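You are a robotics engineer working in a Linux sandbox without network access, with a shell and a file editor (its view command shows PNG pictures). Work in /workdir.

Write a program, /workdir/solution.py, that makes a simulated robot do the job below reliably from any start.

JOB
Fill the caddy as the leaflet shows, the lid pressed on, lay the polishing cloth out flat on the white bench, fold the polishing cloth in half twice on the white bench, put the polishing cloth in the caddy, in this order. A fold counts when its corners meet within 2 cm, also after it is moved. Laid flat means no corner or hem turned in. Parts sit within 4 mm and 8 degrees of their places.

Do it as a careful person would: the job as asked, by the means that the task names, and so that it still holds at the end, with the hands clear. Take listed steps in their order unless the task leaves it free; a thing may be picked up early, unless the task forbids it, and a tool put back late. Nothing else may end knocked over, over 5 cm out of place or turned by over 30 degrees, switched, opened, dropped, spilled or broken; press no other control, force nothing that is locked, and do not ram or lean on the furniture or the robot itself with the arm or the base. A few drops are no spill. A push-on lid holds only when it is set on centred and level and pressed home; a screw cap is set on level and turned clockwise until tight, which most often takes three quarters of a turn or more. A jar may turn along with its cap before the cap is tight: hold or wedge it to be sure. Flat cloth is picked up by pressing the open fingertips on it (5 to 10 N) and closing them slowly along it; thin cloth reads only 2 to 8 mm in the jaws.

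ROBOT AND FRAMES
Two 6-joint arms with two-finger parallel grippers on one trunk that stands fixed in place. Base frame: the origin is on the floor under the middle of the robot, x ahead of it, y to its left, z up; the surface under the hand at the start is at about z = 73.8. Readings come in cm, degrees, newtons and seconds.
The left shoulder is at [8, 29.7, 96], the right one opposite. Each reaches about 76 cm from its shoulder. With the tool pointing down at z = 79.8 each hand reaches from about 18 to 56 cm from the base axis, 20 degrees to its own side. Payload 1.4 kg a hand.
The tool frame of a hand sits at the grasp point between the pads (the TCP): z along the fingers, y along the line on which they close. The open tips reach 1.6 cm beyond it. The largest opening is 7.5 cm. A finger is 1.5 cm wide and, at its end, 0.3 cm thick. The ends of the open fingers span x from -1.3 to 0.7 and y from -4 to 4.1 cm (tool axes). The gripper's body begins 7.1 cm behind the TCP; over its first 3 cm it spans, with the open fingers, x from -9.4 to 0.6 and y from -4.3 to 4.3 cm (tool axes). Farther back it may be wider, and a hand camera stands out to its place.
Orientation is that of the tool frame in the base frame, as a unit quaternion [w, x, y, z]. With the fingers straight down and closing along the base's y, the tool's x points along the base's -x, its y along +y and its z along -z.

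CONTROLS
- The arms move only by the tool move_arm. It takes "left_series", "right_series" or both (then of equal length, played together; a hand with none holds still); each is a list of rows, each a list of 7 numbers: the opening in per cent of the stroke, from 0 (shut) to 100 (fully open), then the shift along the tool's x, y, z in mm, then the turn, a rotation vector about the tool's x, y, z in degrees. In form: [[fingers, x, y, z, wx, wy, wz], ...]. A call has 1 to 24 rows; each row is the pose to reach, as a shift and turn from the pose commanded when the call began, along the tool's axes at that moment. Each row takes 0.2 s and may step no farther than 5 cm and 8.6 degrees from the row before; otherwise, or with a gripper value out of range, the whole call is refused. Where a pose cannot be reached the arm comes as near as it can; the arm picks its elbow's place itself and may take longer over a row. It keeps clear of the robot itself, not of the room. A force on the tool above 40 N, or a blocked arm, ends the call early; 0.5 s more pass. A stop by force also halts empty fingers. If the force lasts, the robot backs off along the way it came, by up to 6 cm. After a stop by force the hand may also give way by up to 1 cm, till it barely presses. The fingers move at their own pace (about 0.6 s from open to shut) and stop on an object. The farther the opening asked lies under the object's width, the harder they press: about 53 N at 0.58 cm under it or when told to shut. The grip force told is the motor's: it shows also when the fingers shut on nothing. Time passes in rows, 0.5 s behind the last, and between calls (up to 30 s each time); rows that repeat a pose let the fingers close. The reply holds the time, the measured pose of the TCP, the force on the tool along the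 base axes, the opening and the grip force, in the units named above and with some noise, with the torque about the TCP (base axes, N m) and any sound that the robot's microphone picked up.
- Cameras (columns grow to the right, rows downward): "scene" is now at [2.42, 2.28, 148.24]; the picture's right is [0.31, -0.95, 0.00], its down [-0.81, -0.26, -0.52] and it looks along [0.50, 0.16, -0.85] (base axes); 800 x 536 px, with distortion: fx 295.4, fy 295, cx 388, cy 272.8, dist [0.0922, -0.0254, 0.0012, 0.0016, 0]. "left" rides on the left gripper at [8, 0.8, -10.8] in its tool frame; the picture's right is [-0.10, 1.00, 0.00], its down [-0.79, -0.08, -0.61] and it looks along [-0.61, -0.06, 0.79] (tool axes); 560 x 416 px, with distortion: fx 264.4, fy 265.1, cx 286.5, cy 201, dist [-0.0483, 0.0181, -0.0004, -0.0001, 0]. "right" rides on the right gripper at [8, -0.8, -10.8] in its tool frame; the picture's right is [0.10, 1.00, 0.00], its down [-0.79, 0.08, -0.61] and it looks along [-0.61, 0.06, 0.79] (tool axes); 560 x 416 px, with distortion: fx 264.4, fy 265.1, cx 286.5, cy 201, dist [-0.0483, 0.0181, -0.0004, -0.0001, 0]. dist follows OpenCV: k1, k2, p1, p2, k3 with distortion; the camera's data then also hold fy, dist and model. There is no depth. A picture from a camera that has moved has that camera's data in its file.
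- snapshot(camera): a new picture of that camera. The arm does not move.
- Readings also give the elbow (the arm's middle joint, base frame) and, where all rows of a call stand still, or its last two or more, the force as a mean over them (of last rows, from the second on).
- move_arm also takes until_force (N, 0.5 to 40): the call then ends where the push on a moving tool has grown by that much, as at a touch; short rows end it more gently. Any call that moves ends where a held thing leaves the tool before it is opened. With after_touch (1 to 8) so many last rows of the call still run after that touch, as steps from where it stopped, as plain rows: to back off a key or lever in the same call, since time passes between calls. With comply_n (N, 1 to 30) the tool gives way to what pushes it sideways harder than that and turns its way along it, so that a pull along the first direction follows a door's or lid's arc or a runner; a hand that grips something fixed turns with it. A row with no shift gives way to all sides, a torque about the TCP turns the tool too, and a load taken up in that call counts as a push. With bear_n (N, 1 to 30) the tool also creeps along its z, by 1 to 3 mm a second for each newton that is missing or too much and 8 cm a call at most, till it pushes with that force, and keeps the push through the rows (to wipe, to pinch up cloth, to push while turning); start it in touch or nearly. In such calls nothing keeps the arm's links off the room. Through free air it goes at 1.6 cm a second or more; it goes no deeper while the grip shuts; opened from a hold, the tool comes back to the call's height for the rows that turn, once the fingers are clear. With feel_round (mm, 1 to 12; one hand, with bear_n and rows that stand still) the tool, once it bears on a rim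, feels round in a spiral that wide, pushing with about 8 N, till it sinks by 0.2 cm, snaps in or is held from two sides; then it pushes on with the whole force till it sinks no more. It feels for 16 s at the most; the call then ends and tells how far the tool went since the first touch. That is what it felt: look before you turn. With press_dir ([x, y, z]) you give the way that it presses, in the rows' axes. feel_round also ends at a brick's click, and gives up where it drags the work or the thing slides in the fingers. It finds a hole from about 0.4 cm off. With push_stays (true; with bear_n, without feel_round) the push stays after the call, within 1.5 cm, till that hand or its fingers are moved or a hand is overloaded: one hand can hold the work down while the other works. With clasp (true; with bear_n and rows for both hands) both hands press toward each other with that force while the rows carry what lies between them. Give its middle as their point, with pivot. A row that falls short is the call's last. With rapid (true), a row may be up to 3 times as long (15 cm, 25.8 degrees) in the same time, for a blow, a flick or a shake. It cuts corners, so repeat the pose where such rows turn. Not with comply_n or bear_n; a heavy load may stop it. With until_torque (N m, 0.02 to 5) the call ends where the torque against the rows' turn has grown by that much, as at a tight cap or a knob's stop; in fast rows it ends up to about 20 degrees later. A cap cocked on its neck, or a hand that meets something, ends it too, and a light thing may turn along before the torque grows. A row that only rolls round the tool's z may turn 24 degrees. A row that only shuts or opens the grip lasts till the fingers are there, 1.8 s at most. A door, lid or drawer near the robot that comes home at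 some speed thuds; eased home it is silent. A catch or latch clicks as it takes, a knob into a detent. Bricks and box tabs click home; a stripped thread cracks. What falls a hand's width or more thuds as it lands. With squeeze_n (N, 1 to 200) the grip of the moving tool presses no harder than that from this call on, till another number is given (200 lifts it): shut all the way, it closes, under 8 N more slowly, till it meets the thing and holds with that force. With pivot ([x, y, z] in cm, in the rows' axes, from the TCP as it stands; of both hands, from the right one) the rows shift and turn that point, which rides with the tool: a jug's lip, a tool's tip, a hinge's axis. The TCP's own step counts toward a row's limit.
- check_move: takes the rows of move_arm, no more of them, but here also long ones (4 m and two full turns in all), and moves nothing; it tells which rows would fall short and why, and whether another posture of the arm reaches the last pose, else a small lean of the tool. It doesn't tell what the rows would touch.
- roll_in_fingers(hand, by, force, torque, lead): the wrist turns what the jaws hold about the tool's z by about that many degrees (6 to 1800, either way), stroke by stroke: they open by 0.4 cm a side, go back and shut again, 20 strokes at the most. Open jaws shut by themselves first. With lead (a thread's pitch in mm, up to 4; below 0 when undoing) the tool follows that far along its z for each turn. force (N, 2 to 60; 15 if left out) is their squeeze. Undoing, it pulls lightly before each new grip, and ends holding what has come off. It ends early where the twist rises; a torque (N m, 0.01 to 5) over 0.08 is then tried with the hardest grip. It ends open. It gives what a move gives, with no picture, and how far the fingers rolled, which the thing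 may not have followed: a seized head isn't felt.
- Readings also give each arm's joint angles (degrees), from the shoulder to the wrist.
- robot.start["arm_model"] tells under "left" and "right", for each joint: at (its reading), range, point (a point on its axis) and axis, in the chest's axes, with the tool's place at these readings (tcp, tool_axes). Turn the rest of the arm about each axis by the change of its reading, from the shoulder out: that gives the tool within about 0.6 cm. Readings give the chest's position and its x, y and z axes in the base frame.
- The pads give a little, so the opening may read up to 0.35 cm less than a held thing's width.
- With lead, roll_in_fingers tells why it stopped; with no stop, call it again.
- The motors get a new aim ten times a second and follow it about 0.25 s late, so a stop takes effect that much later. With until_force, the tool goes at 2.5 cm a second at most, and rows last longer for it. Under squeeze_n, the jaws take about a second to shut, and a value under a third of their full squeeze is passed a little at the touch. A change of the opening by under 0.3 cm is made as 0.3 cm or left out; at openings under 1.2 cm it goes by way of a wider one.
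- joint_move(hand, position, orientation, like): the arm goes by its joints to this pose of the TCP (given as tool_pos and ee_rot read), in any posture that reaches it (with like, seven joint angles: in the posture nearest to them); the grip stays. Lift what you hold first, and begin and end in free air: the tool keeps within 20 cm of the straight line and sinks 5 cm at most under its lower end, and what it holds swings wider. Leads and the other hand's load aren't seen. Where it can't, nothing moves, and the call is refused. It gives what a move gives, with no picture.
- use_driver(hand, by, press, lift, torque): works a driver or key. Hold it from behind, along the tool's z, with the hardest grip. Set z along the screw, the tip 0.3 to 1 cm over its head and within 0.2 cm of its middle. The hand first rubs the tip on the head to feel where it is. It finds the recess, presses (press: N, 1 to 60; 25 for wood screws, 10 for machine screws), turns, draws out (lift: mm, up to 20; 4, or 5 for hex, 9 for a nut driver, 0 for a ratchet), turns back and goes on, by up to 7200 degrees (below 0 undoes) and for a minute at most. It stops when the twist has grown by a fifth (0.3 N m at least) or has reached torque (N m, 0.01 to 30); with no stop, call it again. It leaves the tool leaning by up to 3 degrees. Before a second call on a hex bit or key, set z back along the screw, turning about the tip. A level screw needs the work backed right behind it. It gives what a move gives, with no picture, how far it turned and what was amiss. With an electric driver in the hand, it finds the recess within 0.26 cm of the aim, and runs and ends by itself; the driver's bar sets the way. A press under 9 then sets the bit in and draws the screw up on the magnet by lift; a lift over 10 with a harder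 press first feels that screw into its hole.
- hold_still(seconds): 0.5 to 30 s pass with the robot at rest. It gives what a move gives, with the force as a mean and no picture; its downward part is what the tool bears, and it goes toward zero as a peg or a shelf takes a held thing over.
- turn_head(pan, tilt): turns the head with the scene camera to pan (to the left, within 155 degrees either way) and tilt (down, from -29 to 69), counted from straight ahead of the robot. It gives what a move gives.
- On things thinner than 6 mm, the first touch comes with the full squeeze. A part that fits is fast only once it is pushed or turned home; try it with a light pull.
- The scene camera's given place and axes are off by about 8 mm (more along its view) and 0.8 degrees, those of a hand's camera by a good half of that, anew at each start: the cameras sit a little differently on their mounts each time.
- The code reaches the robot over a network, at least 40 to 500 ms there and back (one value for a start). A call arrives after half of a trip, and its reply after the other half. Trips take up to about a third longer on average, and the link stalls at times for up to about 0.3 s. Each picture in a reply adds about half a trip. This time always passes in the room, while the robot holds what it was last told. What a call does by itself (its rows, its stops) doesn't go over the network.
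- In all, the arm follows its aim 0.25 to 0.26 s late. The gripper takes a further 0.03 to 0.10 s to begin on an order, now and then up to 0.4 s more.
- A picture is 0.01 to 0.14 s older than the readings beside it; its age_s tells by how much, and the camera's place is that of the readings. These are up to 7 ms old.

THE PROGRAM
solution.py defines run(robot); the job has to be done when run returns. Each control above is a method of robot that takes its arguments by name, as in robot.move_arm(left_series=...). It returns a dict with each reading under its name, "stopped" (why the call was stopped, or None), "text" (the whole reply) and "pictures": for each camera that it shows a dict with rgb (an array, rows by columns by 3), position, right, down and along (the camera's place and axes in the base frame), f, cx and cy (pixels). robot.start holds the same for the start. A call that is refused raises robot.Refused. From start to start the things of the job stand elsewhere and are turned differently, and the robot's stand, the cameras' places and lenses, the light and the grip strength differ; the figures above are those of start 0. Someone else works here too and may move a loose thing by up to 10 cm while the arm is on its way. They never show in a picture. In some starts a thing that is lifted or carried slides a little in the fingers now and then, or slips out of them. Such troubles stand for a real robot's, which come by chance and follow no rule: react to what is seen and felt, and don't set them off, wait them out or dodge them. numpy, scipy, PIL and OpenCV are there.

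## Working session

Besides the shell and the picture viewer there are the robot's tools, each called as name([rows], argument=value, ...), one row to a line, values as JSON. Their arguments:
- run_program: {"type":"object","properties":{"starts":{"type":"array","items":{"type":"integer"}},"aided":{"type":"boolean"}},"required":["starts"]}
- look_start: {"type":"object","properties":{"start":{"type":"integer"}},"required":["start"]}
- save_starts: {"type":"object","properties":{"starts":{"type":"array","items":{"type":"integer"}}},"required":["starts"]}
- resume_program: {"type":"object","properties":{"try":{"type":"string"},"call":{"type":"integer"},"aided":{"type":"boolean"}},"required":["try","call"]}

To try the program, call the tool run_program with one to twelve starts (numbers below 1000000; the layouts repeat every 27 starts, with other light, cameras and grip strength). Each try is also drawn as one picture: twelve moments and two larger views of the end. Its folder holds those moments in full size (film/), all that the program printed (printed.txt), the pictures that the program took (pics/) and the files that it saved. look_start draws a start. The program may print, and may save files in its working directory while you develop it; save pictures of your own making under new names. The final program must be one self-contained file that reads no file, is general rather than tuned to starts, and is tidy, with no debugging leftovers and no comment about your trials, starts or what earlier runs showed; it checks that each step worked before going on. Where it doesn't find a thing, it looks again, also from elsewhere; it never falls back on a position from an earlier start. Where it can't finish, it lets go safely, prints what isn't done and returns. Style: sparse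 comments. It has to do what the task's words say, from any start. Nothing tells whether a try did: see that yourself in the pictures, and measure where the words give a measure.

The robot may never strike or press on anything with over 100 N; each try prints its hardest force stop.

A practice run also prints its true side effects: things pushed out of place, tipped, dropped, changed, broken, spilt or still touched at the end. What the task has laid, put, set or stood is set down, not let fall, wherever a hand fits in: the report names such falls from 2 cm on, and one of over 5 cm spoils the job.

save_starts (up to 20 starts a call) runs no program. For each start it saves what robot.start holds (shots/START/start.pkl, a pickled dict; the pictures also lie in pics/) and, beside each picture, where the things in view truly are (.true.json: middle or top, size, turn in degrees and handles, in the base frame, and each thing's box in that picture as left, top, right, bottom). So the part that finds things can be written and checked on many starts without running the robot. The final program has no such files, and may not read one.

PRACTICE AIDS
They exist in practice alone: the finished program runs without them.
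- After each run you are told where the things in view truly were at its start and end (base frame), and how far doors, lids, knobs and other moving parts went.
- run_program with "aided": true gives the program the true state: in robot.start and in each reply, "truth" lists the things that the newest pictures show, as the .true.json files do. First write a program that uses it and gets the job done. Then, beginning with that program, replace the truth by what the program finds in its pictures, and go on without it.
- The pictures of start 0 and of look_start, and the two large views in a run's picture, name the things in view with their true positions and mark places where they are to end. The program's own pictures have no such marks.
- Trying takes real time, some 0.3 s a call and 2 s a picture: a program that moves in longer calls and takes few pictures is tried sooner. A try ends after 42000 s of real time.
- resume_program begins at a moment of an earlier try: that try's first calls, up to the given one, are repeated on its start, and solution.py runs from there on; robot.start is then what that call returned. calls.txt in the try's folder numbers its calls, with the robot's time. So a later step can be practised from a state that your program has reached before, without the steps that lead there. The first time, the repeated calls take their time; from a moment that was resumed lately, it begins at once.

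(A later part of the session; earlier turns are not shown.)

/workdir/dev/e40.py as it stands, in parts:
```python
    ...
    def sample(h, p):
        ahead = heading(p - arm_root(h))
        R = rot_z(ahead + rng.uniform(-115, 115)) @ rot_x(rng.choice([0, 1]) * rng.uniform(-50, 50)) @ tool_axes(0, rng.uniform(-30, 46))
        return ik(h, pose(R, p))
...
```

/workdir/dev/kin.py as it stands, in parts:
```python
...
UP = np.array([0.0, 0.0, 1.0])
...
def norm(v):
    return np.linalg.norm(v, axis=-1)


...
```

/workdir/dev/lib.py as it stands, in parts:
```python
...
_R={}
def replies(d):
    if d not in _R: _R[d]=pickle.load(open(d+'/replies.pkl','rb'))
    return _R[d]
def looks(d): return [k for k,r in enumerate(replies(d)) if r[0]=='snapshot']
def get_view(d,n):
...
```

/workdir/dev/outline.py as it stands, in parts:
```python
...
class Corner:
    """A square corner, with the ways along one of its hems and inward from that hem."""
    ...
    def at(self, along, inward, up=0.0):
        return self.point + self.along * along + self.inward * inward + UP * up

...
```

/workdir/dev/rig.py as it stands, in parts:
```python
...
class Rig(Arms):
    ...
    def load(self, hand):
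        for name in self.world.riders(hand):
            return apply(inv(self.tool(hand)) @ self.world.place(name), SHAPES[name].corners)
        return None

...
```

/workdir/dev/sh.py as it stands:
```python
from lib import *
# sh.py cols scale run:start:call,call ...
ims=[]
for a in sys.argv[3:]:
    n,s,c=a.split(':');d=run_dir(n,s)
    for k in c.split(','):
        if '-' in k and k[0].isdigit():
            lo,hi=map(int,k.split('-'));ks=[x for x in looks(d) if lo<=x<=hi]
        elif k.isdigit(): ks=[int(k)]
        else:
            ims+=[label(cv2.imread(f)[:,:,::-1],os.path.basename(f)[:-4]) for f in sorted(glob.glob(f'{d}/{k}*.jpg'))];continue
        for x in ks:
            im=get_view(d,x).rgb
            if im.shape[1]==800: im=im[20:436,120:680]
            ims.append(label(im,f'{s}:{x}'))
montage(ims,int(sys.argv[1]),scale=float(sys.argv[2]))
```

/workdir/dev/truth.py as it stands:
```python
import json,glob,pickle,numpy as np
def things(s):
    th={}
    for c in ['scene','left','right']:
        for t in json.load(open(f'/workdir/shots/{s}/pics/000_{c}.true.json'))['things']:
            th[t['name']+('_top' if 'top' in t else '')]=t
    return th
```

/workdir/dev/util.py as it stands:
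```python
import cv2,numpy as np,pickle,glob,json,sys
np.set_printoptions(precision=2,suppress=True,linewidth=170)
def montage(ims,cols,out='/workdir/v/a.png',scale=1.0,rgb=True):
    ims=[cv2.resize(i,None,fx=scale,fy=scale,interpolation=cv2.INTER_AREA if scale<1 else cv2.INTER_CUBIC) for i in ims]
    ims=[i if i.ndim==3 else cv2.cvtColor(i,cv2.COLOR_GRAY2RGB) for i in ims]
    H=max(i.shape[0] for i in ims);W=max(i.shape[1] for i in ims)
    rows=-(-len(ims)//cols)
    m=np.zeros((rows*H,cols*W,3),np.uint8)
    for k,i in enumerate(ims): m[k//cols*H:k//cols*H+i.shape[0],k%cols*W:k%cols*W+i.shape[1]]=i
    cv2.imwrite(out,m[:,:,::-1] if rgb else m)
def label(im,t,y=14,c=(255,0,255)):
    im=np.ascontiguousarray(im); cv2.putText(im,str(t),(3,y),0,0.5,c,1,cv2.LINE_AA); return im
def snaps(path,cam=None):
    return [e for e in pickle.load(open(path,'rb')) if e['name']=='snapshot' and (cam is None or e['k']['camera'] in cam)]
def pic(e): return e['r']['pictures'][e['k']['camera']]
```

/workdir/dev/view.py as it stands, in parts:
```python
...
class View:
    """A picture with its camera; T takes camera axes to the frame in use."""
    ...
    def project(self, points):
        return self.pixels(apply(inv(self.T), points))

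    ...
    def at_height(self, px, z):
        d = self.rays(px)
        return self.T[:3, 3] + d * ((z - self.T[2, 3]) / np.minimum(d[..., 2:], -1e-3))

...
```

```bash
cd /workdir/dev; ./lg 135 222 300 345 'route\|follow\|obs' 150; ./lg 135 223 345 372 'route\|follow\|obs' 150; python sh.py 4 0.75 135:222:m31,m32,m33 135:223:m35,m36,m42,m43 135:225:m42
```

```text
301 539s touch left [0.55 0.39 0.4 ]
304 542s touch left [-0.19 0.15 -0.14]
305 542s corner [-0.2 -0.2] seen-true [-0.2 0.1 -0. ]
306 547s touch right [ 0.17 -0.04 0.13]
309 550s touch right [-0.04 -0.23 -0.3 ]
312 556s T r under 6.97 tip [3.0 4.8 2.4] b -36 l 0 3[0.2 0.7 0.1] 
315 562s sweep right 15 0.19 1.10
319 568s corner [ 1. -1.7] seen-true [-1.2 0.1 -1.1]
320 572s touch left [ 0.12 -0.03 0. ]
323 575s touch left [-0.58 0.17 -0.5 ]
326 581s T l under 6.97 tip [2.8 5.0 2.3] b 36 l 0 0[0.6 2.0 2.8] 
326 581s sweep left 15 6.97 0.00
331 590s corner [ 0.1 -0. ] seen-true [-1. 0.2 -1. ]
332 594s touch left [-0.06 -0.08 -0.07]
335 597s touch left [-0.45 0.31 -0.52]
338 603s T l under 6.97 tip [2.9 4.7 2.1] b 36 l 0 0[0.5 1.6 2.5] 
338 603s sweep left 22 6.97 0.00
343 611s corner [ 0.1 -0.1] seen-true [-0.9 0.1 -1. ]
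344 615s touch left [0.04 0.13 0.08]
347 619s touch right [-0.08 -0.35 -0.25]
350 623s touch right [ 0.2 -0.06 0.31]
351 623s corner [-0.5 -0.9] seen-true [-0.6 -1. 0.1]
352 627s touch left [-0.12 0.22 -0.1 ]
355 631s touch left [-0.13 -0.08 -0.08]
358 637s T l under 7.04 tip [7.3 3.1 2.0] b 36 l 0 2[0.6 1.0 -0.0] 
358 637s sweep left 15 7.04 0.00
363 645s corner [-0.3 -0.1] seen-true [-0.9 -1. 0.1]
364 649s touch left [-0.01 0.13 -0.03]
366 652s touch left [-0.05 -0.08 0.03]
369 658s T l under 7.04 tip [6.3 3.4 2.1] b 36 l 0 2[0.9 1.0 -0.0] 
369 658s sweep left 22 7.04 0.00
```

View /workdir/v/a.png

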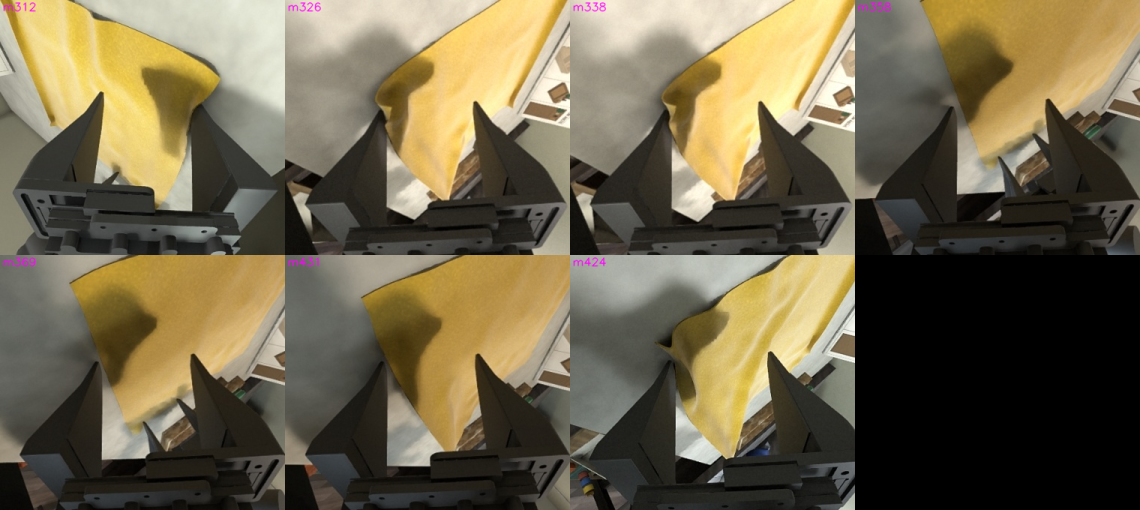

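```bash
cd /workdir/dev; cat > t81.py <<'E'
# fold-1 first sweeps: tip and corner at the end of the stroke, corner height before
import glob,sys,re
rows=[]
for n in sys.argv[1:]:
  for d in sorted(glob.glob(f'/workdir/runs/{n}_start*')):
    cur=None
    for l in [' '.join(l.split()) for l in open(d+'/log.txt')]:
        w=l.split()
        if len(w)<3: continue
        if w[2]=='CLOTH': z=(re.findall(r'open [\d.]+ \[(.*?)\]',l) or [''])[0].split()
        if w[2]=='FOLD': cur=' tow ' in l and {w[4]:'1'+w[5],w[6]:'2'+w[7]}
        if w[2]=='corner': st=l.split('seen-true')[1]
        if w[2]=='T' and w[4]=='under': u=l
        if w[2]=='sweep' and cur and w[4]=='15':
            m=re.search(r'tip \[(.*?)\].* (\d)\[(.*?)\]',u)
            if m: rows.append((float(w[6]),'%s:%s %s%s tip %s z0 %s c %s st%s'%(d[-3:],u.split()[0],w[3][0],cur[w[3][0]],m[1],z[int(m[2])],m[3],st.replace('[ ','['))))
for r in sorted(rows):
    if r[0]<0.85: print(*r)
import numpy as np
G=[r[1] for r in rows if r[0]>=0.85];print(len(G),'good; tip',np.percentile([list(map(float,g.split()[3:6])) for g in G],[5,50,95],axis=0).round(1).tolist(),'z0',sorted(float(g.split()[7]) for g in G)[-14:])
import collections;print(collections.Counter((r[1].split()[1],r[0]>=.85) for r in rows))
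E
python t81.py 127 129 135
```

```text
0.0 173:369 l1t12 tip 3.0 4.7 2.3 z0 0.3 c 1.1 0.0 0.0 st [-0.6 1.1 -0.2]
0.0 174:349 l1t12 tip 7.3 3.3 2.1 z0 0.1 c 0.3 1.5 0.1 st [-0.3 -1.5 -0. ]
0.0 177:334 l1t12 tip 9.7 2.4 1.6 z0 0.3 c 0.9 0.8 0.3 st [-0.9 -0.8 -0.2]
0.0 181:918 r1t12 tip 2.5 4.6 1.9 z0 0.1 c -3.2 2.7 0.1 st [1.3 0.1 0. ]
0.0 181:948 l2t24 tip 2.5 4.5 1.9 z0 0.5 c 1.9 1.7 1.6 st [-2.1 -0.6 -0.3]
0.0 182:328 l1t12 tip 6.4 3.5 2.4 z0 0. c -0.2 1.3 0.0 st [0.1 -1.1 0.1]
0.0 183:345 l1t12 tip 7.6 2.7 1.8 z0 0.1 c 0.7 0.1 0.1 st [-0.7 -0.1 0. ]
0.0 198:398 r2t24 tip 2.8 4.6 2.5 z0 0.1 c 0.8 1.6 0.1 st [-0.5 -0.1 0. ]
0.0 213:363 r1t12 tip 2.8 4.7 2.6 z0 0.4 c -1.1 1.2 0.4 st [1. -0.3 -0.3]
0.0 213:411 l2t24 tip 4.9 3.3 1.9 z0 0.9 c 0.9 0.1 0.9 st [-1. -0.2 -0.8]
0.0 216:334 l1t12 tip 8.0 2.9 1.6 z0 0.1 c 0.5 -0.7 0.1 st [-0.5 0.7 -0. ]
0.0 216:373 r2t24 tip 3.2 4.6 2.3 z0 0.1 c -0.3 0.4 0.1 st [0.4 0.3 -0. ]
0.0 218:707 r2t24 tip 2.7 4.7 2.5 z0 0.2 c 0.5 0.1 0.1 st [-0.2 0.7 -0. ]
0.0 219:587 r1t12 tip 2.8 4.6 2.8 z0 0.4 c -0.0 0.9 0.6 st [0.2 0.2 -0.3]
0.0 219:673 r2t24 tip 2.9 4.7 2.8 z0 0.5 c -0.1 1.1 1.7 st [0.2 0.3 -0.3]
0.0 222:326 l2t24 tip 2.8 5.0 2.3 z0 1.7 c 0.6 2.0 2.8 st [-1.2 0.1 -1.1]
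0.0 222:922 l2t24 tip 2.6 4.7 2.3 z0 1.7 c 1.2 1.9 2.5 st [-1.6 -0.3 -1.6]
0.0 223:358 l1t12 tip 7.3 3.1 2.0 z0 -0. c 0.6 1.0 -0.0 st [-0.6 -1. 0.1]
0.0 223:431 l2t12 tip 5.2 3.5 2.1 z0 0. c 0.7 1.0 0.0 st [-0.7 -1. 0.1]
0.0 223:821 r1t24 tip 2.8 4.7 2.8 z0 1.7 c -5.5 4.8 1.7 st [-0.2 -0.7 -1.6]
0.0 223:905 l2t12 tip 7.2 3.0 2.1 z0 0. c 0.7 1.1 0.0 st [-0.5 -1.2 0.1]
0.0 225:424 l2t24 tip 2.9 4.7 2.3 z0 0.2 c 0.1 3.0 0.2 st [-0.3 -1.5 -0.1]
0.0 225:753 l1t12 tip 3.0 4.5 2.2 z0 0.5 c 0.1 2.3 0.3 st [0.2 -1.6 -0.4]
0.0 227:1125 r1t12 tip 3.3 4.7 2.2 z0 0.1 c -0.7 0.3 0.1 st [0.7 0.4 -0. ]
0.0 227:1318 r1t12 tip 3.2 4.7 2.2 z0 0.1 c -0.7 0.7 0.1 st [0.6 0.1 -0. ]
0.0 227:492 l1t12 tip 2.7 4.5 1.8 z0 0.1 c 0.7 1.1 1.1 st [-0.9 0.3 -0. ]
0.0 227:518 r2t24 tip 2.9 4.7 2.3 z0 0.1 c -0.4 1.4 0.1 st [0.2 0.1 -0. ]
0.1 174:387 r2t24 tip 3.1 4.6 2.6 z0 0.3 c 0.7 2.5 0.8 st [-1. -0.9 -0.2]
0.1 182:465 l2t24 tip 3.0 4.7 2.7 z0 0.6 c 0.5 1.1 0.5 st [-0.5 -0.9 -0.3]
0.1 191:522 r1t12 tip 2.9 4.6 2.3 z0 0.1 c 0.2 0.4 0.2 st [-0. 0.3 0.1]
0.1 191:613 r1t12 tip 3.1 4.9 2.5 z0 2.2 c 1.3 1.0 2.2 st [-0.9 -0.8 -2.1]
0.2 173:399 r2t24 tip 2.9 4.7 2.2 z0 0. c -0.6 0.8 0.0 st [0.3 0.1 0.1]
0.2 191:726 r1t12 tip 3.0 4.7 2.5 z0 0.1 c 0.5 0.2 0.1 st [-0.2 0.5 0. ]
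0.2 225:800 r2t24 tip 2.7 4.7 2.2 z0 1.3 c 2.0 2.2 2.8 st [-0.3 -0.7 -1. ]
0.3 183:489 r1t12 tip 2.7 4.7 2.8 z0 0.3 c -0.6 0.8 1.7 st [0.8 -0. -0.2]
0.3 223:984 l2t24 tip 2.9 4.7 2.8 z0 0. c 0.4 1.9 0.3 st [-0.5 -1.4 0.1]
0.4 218:1118 r2t24 tip 2.9 4.6 2.5 z0 1.5 c 0.1 2.1 2.1 st [-0.1 -0.1 -1.4]
0.5 183:516 l2t24 tip 2.8 4.7 2.5 z0 0.1 c 0.9 1.7 0.7 st [-1.1 -0.2 0. ]
0.5 198:348 l1t12 tip 3.0 4.8 2.4 z0 0.1 c 0.4 1.7 0.3 st [-0.4 -0.9 0. ]
0.5 202:299 l1t12 tip 2.9 4.8 2.5 z0 1.2 c -0.3 2.2 1.5 st [-0.3 -1.3 -1.1]
0.5 205:381 l2t12 tip 2.7 4.3 2.1 z0 1.3 c 1.4 1.8 2.1 st [-1.5 -0.3 -1.2]
0.5 217:740 l1t12 tip 3.0 4.6 2.3 z0 1.3 c -0.0 1.2 1.9 st [-0. -0.8 -1.2]
0.6 221:682 r2t24 tip 3.0 4.7 2.5 z0 0.7 c -0.0 0.6 0.9 st [-0.4 0. -0.7]
0.7 181:840 l1t12 tip 2.9 4.4 2.1 z0 0.5 c 1.1 0.2 0.5 st [-1.1 -0.2 -0.4]
0.7 186:314 l1t12 tip 2.7 4.6 2.2 z0 0.1 c 0.3 1.1 1.1 st [-0.4 -0.3 0. ]
0.8 217:350 l1t12 tip 2.8 4.7 2.5 z0 0.2 c 0.2 1.2 0.6 st [-0.1 -0.4 -0.1]
0.8 227:1177 l2t24 tip 2.7 4.7 2.2 z0 2. c 1.7 1.4 2.5 st [-1.9 -0.2 -1.9]
46 good; tip [[2.6, 4.4, 2.1], [2.9, 4.7, 2.5], [3.3, 4.8, 2.9]] z0 [0.4, 0.4, 0.4, 0.5, 0.5, 0.6, 0.6, 0.7, 0.7, 0.8, 0.8, 0.8, 1.2, 1.4]
Counter({('l1t12', True): 15, ('l1t12', False): 15, ('r2t24', True): 14, ('r2t24', False): 10, ('r1t12', False): 9, ('l2t24', False): 9, ('r1t12', True): 8, ('r1t24', True): 4, ('l2t24', True): 4, ('l2t12', False): 3, ('l1t24', True): 1, ('r1t24', False): 1})
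```

```bash
cd /workdir/dev; cat > t82.py <<'E'
# collect the check views with truth
from lib import *
import lib
S=[]
for n in sys.argv[1:]:
  for d in sorted(glob.glob(f'/workdir/runs/{n}_start*')):
    ks=[k for k,r in enumerate(replies(d)) if 'apart' in r[2] and r[0]=='snapshot' and r[1]['camera']!='scene']
    for k in ks:
        if d.endswith('135_start218') and k>1270: break
        s=replies(d)[k][2]['apart'];v=get_view(d,k);name,kw,r=replies(d)[k];p=dict(r['pictures'][kw['camera']]);p['rgb']=v.rgb
        S.append(dict(id='%s:%d'%(d[-3:],k),k=k,d=d,pic=p,T=v.T,white=v.white,clear=v.clear,hand=v.hand,**s))
    lib._R.clear()
pickle.dump(S,open('/workdir/dev/V.pkl','wb'));print(len(S))
E
python t82.py 134 135; cat > t83.py <<'E'
from lib import *
import lib
np.set_printoptions(precision=1,suppress=True,linewidth=220)
S=pickle.load(open('/workdir/dev/V.pkl','rb'))
for s in S:
    v=s['v']=View(s['pic']);v.T,v.white,v.clear,v.hand=s['T'],s['white'],s['clear'],s['hand'];c=s['C']=Corner(*s['c']);s['L']=(s['P']-c.point)@np.array([c.along,c.inward,UP]).T;s['tray']=c.point[2]-s['level']>.4
pairs=[(a,b) for a,b in zip(S,S[1:]) if a['d']==b['d'] and norm(a['C'].point-b['C'].point)<1e-6]
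def crop(s,dots=1):
    run,off=np.meshgrid(np.arange(-2.5,7,.05),np.arange(-2,7,.05),indexing='ij');v,c=s['v'],s['C']
    im=sample(v.rgb,v.project(c.at(run[...,None],off[...,None],.5)));im=np.uint8(np.clip(im*(225/np.percentile(im[...,0],85)),0,255))
    for p in s['P'] if dots else []:
        q=v.at_height(v.project(p),c.point[2]+.5)-c.point;cv2.circle(im,(int((q@c.inward+2)*20),int((q@c.along+2.5)*20)),2,(0,0,255),-1)
    return label(im[::-1].copy(),'%s %.1f'%(s['id'],np.ptp(s['L'][:,1])))
if __name__=='__main__':
    Q=[p for p in pairs if p[0]['tray']==int(sys.argv[1])];print(len(Q));montage([crop(s) for p in Q[int(sys.argv[2]):int(sys.argv[3])] for s in p],8,scale=1)
E
python t83.py 0 0 24
```

```text
82
25
```

View /workdir/v/a.png

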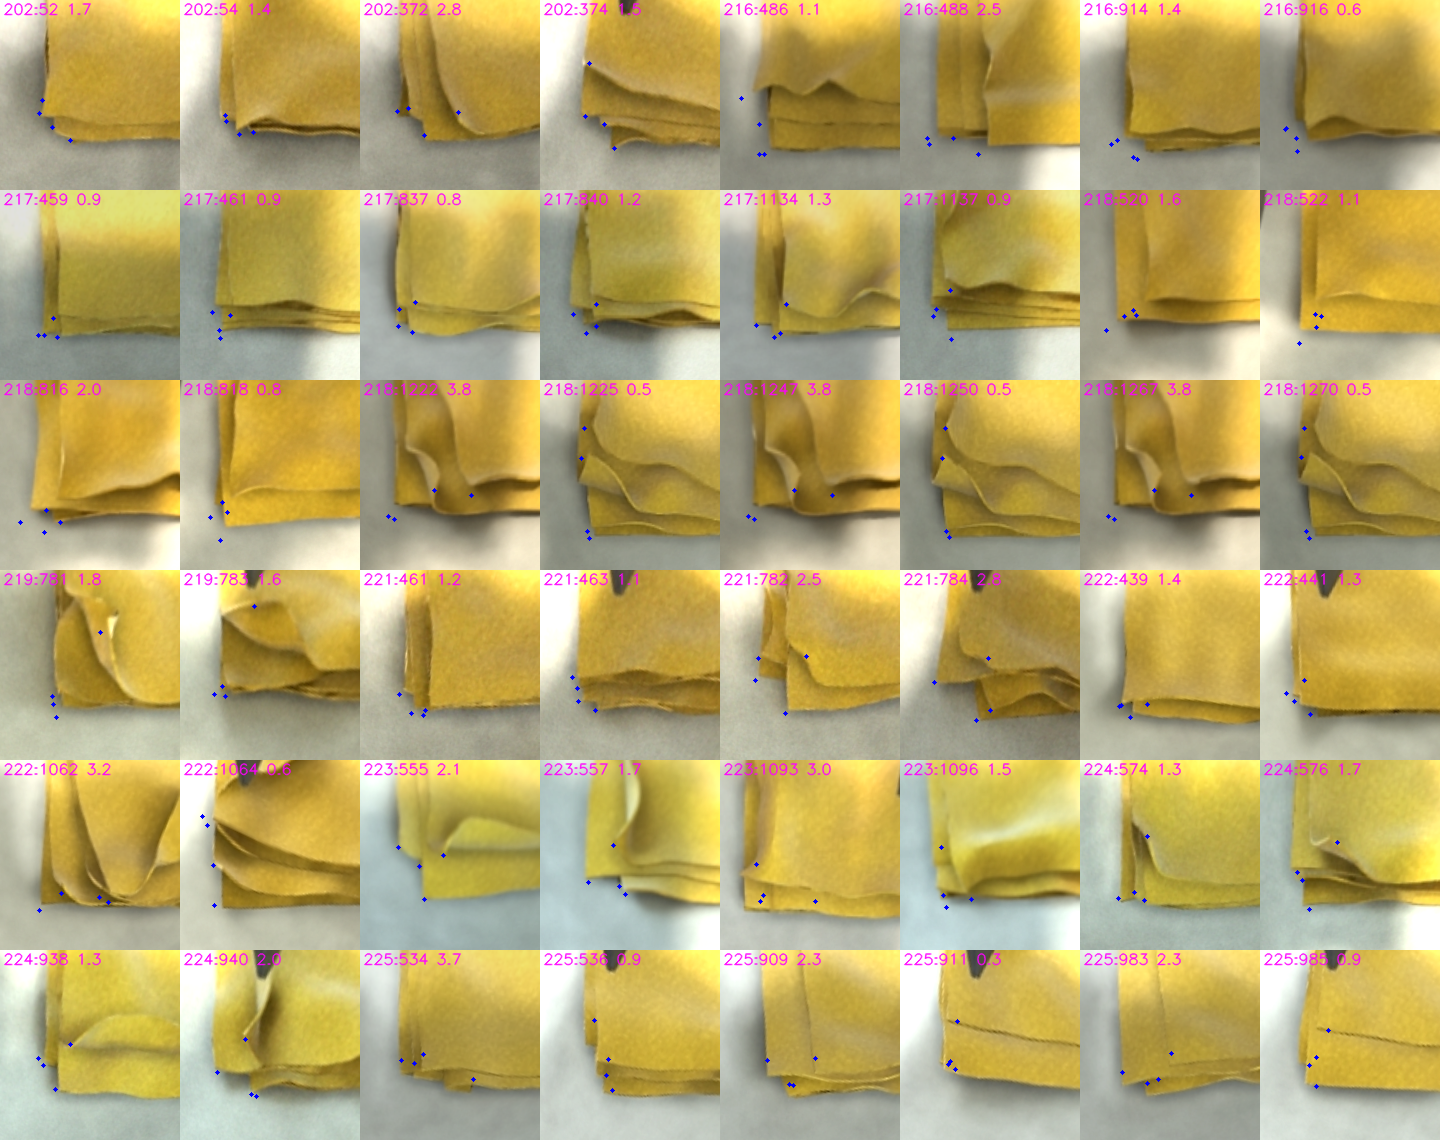

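```bash
cd /workdir/dev && wc -l *.py | tail -100 | awk '{printf "%s:%s ", $2,$1}'; echo; cat outline.py
```

```text
rp.py:4 sh.py:16 shapes.py:256 state.py:12 t1.py:48 t10.py:33 t11.py:23 t12.py:20 t13.py:22 t14.py:14 t15.py:19 t16.py:18 t17.py:37 t18.py:30 t19.py:14 t2.py:28 t20.py:23 t21.py:23 t22.py:22 t23.py:16 t24.py:17 t25.py:20 t3.py:21 t30.py:23 t31.py:28 t32.py:16 t33.py:14 t34.py:14 t35.py:14 t36.py:14 t37.py:22 t38.py:17 t39.py:16 t4.py:27 t40.py:7 t41.py:32 t42.py:27 t43.py:16 t44.py:33 t45.py:11 t46.py:31 t47.py:17 t48.py:22 t49.py:16 t5.py:16 t50.py:10 t51.py:25 t52.py:12 t53.py:27 t54.py:20 t55.py:26 t56.py:9 t57.py:6 t58.py:16 t59.py:45 t6.py:28 t60.py:8 t61.py:23 t62.py:16 t63.py:9 t64.py:4 t65.py:10 t66.py:15 t67.py:13 t68.py:11 t69.py:20 t7.py:11 t70.py:4 t71.py:28 t72.py:24 t73.py:28 t74.py:20 t75.py:18 t76.py:26 t77.py:31 t78.py:15 t79.py:14 t8.py:25 t80.py:15 t81.py:21 t82.py:13 t83.py:15 t9.py:17 tr.py:7 truth.py:7 util.py:15 view.py:64 world.py:182 wv.py:4 x0.py:145 x1.py:20 x2.py:17 x3.py:22 x4.py:21 x5.py:23 x6.py:18 x7.py:16 zm.py:7 zo.py:9 total:10657 


# ---------------------------------------------------------------- the cloth's outline

CLOTH_SIDE = 29.7
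FOLDED = 14.4
LEVEL = np.array([1.0, 1.0, 0.0])


def left_of(v):
    return np.cross(UP, v)


def yellowness(view):
    r, g, b = cv2.split(view.smooth / view.white.astype(np.float32))
    return (np.minimum(r, g) - b) / (0.5 * (r + g) + 0.04)


class Vertex:
    """A tip of the outline; square tells how much it looks like a free corner of the cloth."""

    def __init__(self, index, point, inward, square):
        self.index, self.point, self.inward, self.square = index, point, inward, square


class Corner:
    """A square corner, with the ways along one of its hems and inward from that hem."""

    def __init__(self, point, along, inward):
        self.point, self.along, self.inward = point, along, inward
        self.diagonal, self.spin = unit(along + inward), np.sign(left_of(along) @ inward)

    def at(self, along, inward, up=0.0):
        return self.point + self.along * along + self.inward * inward + UP * up

    def turned(self):
        return Corner(self.point, self.inward, self.along)

    def shifted(self, by):
        return Corner(self.point + by, self.along, self.inward)

    def swung(self, angle, pivot):
        R = rot_z(angle)
        return Corner(pivot + R @ (self.point - pivot), R @ self.along, R @ self.inward)

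    def pointed(self):
        """With its diagonal as the way inward."""
        return self.swung(-45 * self.spin, self.point)


def hems_of(quad):
    """Each side's two corners, anticlockwise."""
    return [(Corner(a, unit(b - a), left_of(unit(b - a))), Corner(b, unit(a - b), left_of(unit(b - a))))
            for a, b in zip(quad, np.roll(quad, -1, 0))]


def square_hems(T, side):
    return hems_of(apply(T, np.array([[-1, -1, 0], [1, -1, 0], [1, 1, 0], [-1, 1, 0]]) * side / 2))


def facing(hems):
    """Each corner with the one that it meets when the cloth is folded over from its hem."""
    return [list(zip(ends, mates[::-1])) for ends, mates in zip(hems, hems[2:] + hems[:2])]


def line_strength(image, plain):
    """How clearly fine edges run down an image, against the grain of its plain part."""
    fine = ndimage.gaussian_filter(image, 1.2, order=(0, 1)) - ndimage.gaussian_filter(image, (1.2, 4), order=(0, 1))
    strokes = [ndimage.rotate(np.pad(np.ones((31, 1)), ((0, 0), (15, 15))), angle, reshape=False, order=1) for angle in range(-24, 25, 8)]
    strength = np.max([np.abs(cv2.filter2D(fine, -1, stroke / stroke.sum())) for stroke in strokes], 0)
    return strength / max(np.median(strength[plain]), 0.0025)


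def stagger(view, corner):
    """How far apart the layers' edges lie at a corner, in a view along its hem."""
    run, off = np.meshgrid(np.arange(-2, 5, 0.05), np.arange(-2, 6.5, 0.05), indexing="ij")
    px = view.project(corner.at(run[..., None], off[..., None], 0.5))
    rich, plain = sample(yellowness(view), px), (run > 2.5) & (off > 3)
    cloth = ndimage.binary_opening(rich > 0.6 * np.median(rich[plain]), iterations=2)
    lines = line_strength(np.log(sample(np.float32(view.rgb).sum(2), px) + 20), plain) > 4
    lines |= line_strength(np.float32(cloth) / 6, plain) > 4
    window = (run < 3) & ndimage.binary_erosion(view.shows(px), iterations=12, border_value=1)
    edges = off[lines & window & ndimage.binary_dilation(cloth, iterations=2)]
    dbg("stagger", None, view, px, lines & window & ndimage.binary_dilation(cloth, iterations=2))
    return np.ptp(edges) - 0.35 if len(edges) else np.nan


def cloth_at(view, places):
    rich = sample(yellowness(view), view.project(places))
    return ndimage.binary_opening(rich > max(0.55 * np.percentile(rich, 90), 0.2), iterations=2)


def utmost(places, way):
    """The middle of those places that lie farthest this way."""
    reach = places @ unit(way)
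    return places[reach > reach.max() - 0.4].mean(0) if len(places) else np.full(3, np.nan)


def overhang(view, tool, along):
    """From the end of the shut fingers to the corner of the hem that they hold, in a view of the cloth's face."""
    run, rise = np.meshgrid(np.arange(-8, 4, 0.1), np.arange(-1.6, 4, 0.1), indexing="ij")
    places = apply(tool, [0, 0, 1.4]) + run[..., None] * along + rise[..., None] * UP
    cloth, between = cloth_at(view, places), np.abs(run) < 1.5
    fingers = view.hull(apply(inv(view.T) @ tool, np.vstack(both_fingers(FINGER_BODY, 0.3))))
    seen, told = (utmost(places[mask & between], -UP) for mask in (~cloth, sample(np.float32(fingers), view.project(places)) > 0.5))
    dbg("fingers", None, np.array([along, UP]) @ (seen - told))
    return utmost(places[cloth], 0.6 * UP - along) - apply(tool, [0, 0, 1.4]) - np.clip(seen - told, -0.7, 0.7)


class Outline:
    """The cloth's rim in one picture, laid onto a level plane; it runs anticlockwise."""

    CELL, STEP = 0.125, 0.25

    def __init__(self, view, plane, half, bare):
        self.plane, self.half = plane, np.array(half, float)
        grid = plane_grid(plane, half, self.CELL)
        px = view.project(grid)
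        self.known = view.shows(px) & (apply(inv(view.T), grid)[..., 2] > 1) & (sample(np.float32(bare), px) > 0.5)
        rich = yellowness(view)
        rough = cloth_mask(view, bare & view.clear)
        full = np.median(rich[rough]) if rough.any() else 1.0
        near = cv2.dilate(np.uint8(rough), np.ones((5, 5), np.uint8))
        self.mask = ndimage.binary_fill_holes((sample(rich * near, px) > 0.42 * full) & self.known)
        shade = np.log(sample(np.float32(view.smooth[..., :2] / view.white[..., :2]).sum(2), px) + 0.05)
        self.relief = ndimage.gaussian_gradient_magnitude(shade, 1.5) / self.CELL
        self.area = self.mask.sum() * self.CELL ** 2
        self.inside = cv2.distanceTransform(np.uint8(np.pad(self.known, 1)), cv2.DIST_L2, 3)[1:-1, 1:-1] * self.CELL
        rims = cv2.findContours(np.uint8(self.mask), cv2.RETR_EXTERNAL, cv2.CHAIN_APPROX_NONE)[0]
        self.rims = [self.trace(rim) for rim in sorted(rims, key=cv2.contourArea, reverse=True) if len(rim) > 50]
        self.points, self.seen = self.rims[0] if self.rims else (np.zeros((0, 3)), np.zeros(0, bool))

    def trace(self, rim):
        cells = rim[::-1 if cv2.contourArea(rim, True) > 0 else 1, 0, ::-1].astype(float)
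        cells = ndimage.gaussian_filter1d(cells, 1.2, axis=0, mode="wrap")
        run = np.r_[0, np.cumsum(norm(np.diff(cells, axis=0)))] * self.CELL
        cells = np.column_stack([np.interp(np.arange(0, run[-1], self.STEP), run, c) for c in cells.T])
        return self.place(cells), sample(self.inside, cells[:, ::-1]) > 0.4

    def place(self, cells):
        return apply(self.plane, np.c_[cells * self.CELL - self.half, np.zeros(len(cells))])

    def cells(self, points):
        return ((apply(inv(self.plane), points)[..., :2] + self.half) / self.CELL)[..., ::-1]

    def share(self, points):
        """The share of cloth among those of these points that show."""
        px = self.cells(points)
        known = sample(self.inside, px) > 0.2
        return (sample(np.float32(self.mask), px) * known).sum() / max(known.sum(), 1)

    def stretch(self, index, first, last):
        return self.points[(index + np.arange(round(first / self.STEP), round(last / self.STEP) + 1)) % len(self.points)]

    def vertices(self):
        P, found = self.points, []
        legs = [unit(np.roll(P, -k * 10, 0) - P) for k in (1, -1)]
        bend = np.degrees(np.arctan2(np.cross(legs[0], legs[1])[:, 2], (legs[0] * legs[1]).sum(1))) % 360
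        for i in np.flatnonzero((bend == ndimage.minimum_filter1d(bend, 17, mode="wrap")) & (bend < 145) & self.seen):
            ahead, behind = self.stretch(i, 0.75, 6), self.stretch(i, -6, -0.75)[::-1]
            ways = [unit(leg[-1] - leg[0]) for leg in (ahead, behind)]
            crooked = max(np.abs((leg - leg[0]) @ left_of(way)).max() for leg, way in zip((ahead, behind), ways))
            angle = np.degrees(np.arccos(ways[0] @ ways[1]))
            flaws = ((angle - 90) / 16) ** 2 + ((bend[i] - 94) / 18) ** 2 + (crooked / 0.4) ** 2
            found.append(Vertex(i, P[i], unit(legs[0][i] + legs[1][i]), 1 / (1 + flaws)))
        return found

    def bulge(self, a, b):
        """How far the rim strays from the straight line between two vertices."""
        count = len(self.points)
        between = self.points[(a.index + np.linspace(0, wrap(b.index - a.index, count), 40).astype(int)) % count]
        return np.abs((between - a.point) @ left_of(unit(b.point - a.point))).max()

    def quad(self):
        """The corners, anticlockwise, of the four straight sides that fit the rim best."""
        P, normals, offsets = self.points, [], []
        way = unit(np.roll(P, -8, 0) - np.roll(P, 8, 0))
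        yaw = np.degrees(np.angle(np.exp(4j * np.arctan2(way[:, 1], way[:, 0])).sum())) / 4
        for along in map(toward, yaw + np.arange(0, 360, 90)):
            x, y = (P[way @ along >= min(0.8, np.sort(way @ along)[-3])] @ axis for axis in (along, left_of(along)))
            slope, offset = 0.0, np.median(y)
            for scale in (1.0, 0.5, 0.3):
                slope, offset = np.polyfit(x, y, 1, w=1 / np.hypot(scale, y - slope * x - offset))
            normals.append((left_of(along) - slope * along)[:2])
            offsets.append(offset)
        return np.array([np.r_[np.linalg.pinv([normals[k - 1], normals[k]]) @ [offsets[k - 1], offsets[k]], P[0, 2]] for k in range(4)])

    def hems(self):
        return hems_of(self.quad())

    def hem(self, side):
        return min(self.hems(), key=lambda ends: ends[0].inward @ side)

    def lack(self, corner):
        """How far the cloth stays behind a square corner, along its diagonal."""
        offsets = np.vstack([self.points] + [P for P, _ in self.rims[1:]]) - corner.point
        return (offsets[norm(offsets) < 10] @ corner.diagonal).min(initial=10)

    def stray(self, a, b):
        """How far the rim strays from the side between two corners, apart from its ends."""
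        run, off = np.array([a.along, a.inward]) @ (self.points - a.point).T
        return np.abs(off[(run > 5.5) & (run < norm(a.point - b.point) - 5.5) & (off < 7)]).max(initial=0)

    def ruffle(self, a, b):
        """How much a ridge or edge shows along the inside of a side, as where the hem is turned in."""
        band = np.array([[a.at(run, off) for off in np.arange(1.2, 6, 0.2)] for run in np.linspace(3, norm(a.point - b.point) - 3, 30)])
        return np.median(sample(self.relief, self.cells(band)).max(1))

    def flaw(self, sides):
        """Over 1 if this isn't the cloth halved once toward each of the sides, or spread out but for its corners."""
        hems = self.hems()
        wrong = [norm(a.point - b.point) - (FOLDED if any(abs(a.along @ side) > 0.7 for side in sides) else CLOTH_SIDE) for a, b in hems]
        lack, stray = max(self.lack(a) for a, _ in hems), max(self.stray(a, b) for a, b in hems)
        dbg("flaw", self, wrong, lack, stray)
        return max(np.abs(wrong).max() / 1.3, lack / (1.5 if sides else 3.6), stray / 1.3)

    def tip(self, point, inward, within=3.5):
        """The outermost seen point of the rim near this one, or None."""
        best = None
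        for P, seen in self.rims:
            depth = (P - point) @ inward
            peak = depth == ndimage.minimum_filter1d(depth, 17, mode="wrap")
            for p in P[peak & ndimage.minimum_filter1d(seen, 3, mode="wrap") & (norm((P - point) * LEVEL) < within)]:
                best = p if best is None or norm(p - point) < norm(best - point) else best
        return best

    def corner(self, near, width=None):
        """Finds a square corner again by its hem and the edges that show at the hem's ends; or gives None."""
        if not self.rims:
            return None
        P = np.vstack([P[seen] for P, seen in self.rims])
        N = np.vstack([left_of(unit(np.roll(P, -3, 0) - np.roll(P, 3, 0)))[seen] for P, seen in self.rims])
        for band in (6.0, 3.5, 2.0, 1.0, 0.6, 0.5):
            edges = [near, near.turned()] + ([Corner(near.at(width, 0), near.inward, -near.along)] if width else [])
            rows, misses = [np.diag([0.05, 0.05, 6.0])], [np.zeros(3)]
            for edge in edges:
                run, off = np.array([edge.along, edge.inward]) @ (P - edge.point).T
                on = (np.abs(off) < band) & (N @ edge.inward > 0.9) & (run > 1 - band)
                on &= run < (14 if not width else width if edge is near else 9)
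                on &= on.sum() >= 5
                if edge is near and not on.any():
                    return None
                weight = np.interp(run[on], [1, 4, 8, 14], [0.2, 1, 1, 0.6]) / np.hypot(1, 3 * off[on] / band)
                weight /= 1 if edge.point is near.point else 2
                turn = left_of(P[on] - near.point) @ edge.inward
                rows.append(np.c_[np.tile(edge.inward[:2], (on.sum(), 1)), turn] * weight[:, None])
                misses.append(off[on] * weight)
            dx, dy, turn = np.linalg.lstsq(np.vstack(rows), np.concatenate(misses), rcond=None)[0]
            near = Corner(near.point + [dx, dy, 0], *np.array([near.along, near.inward]) @ rot_z(np.degrees(turn)).T)
        return near
```

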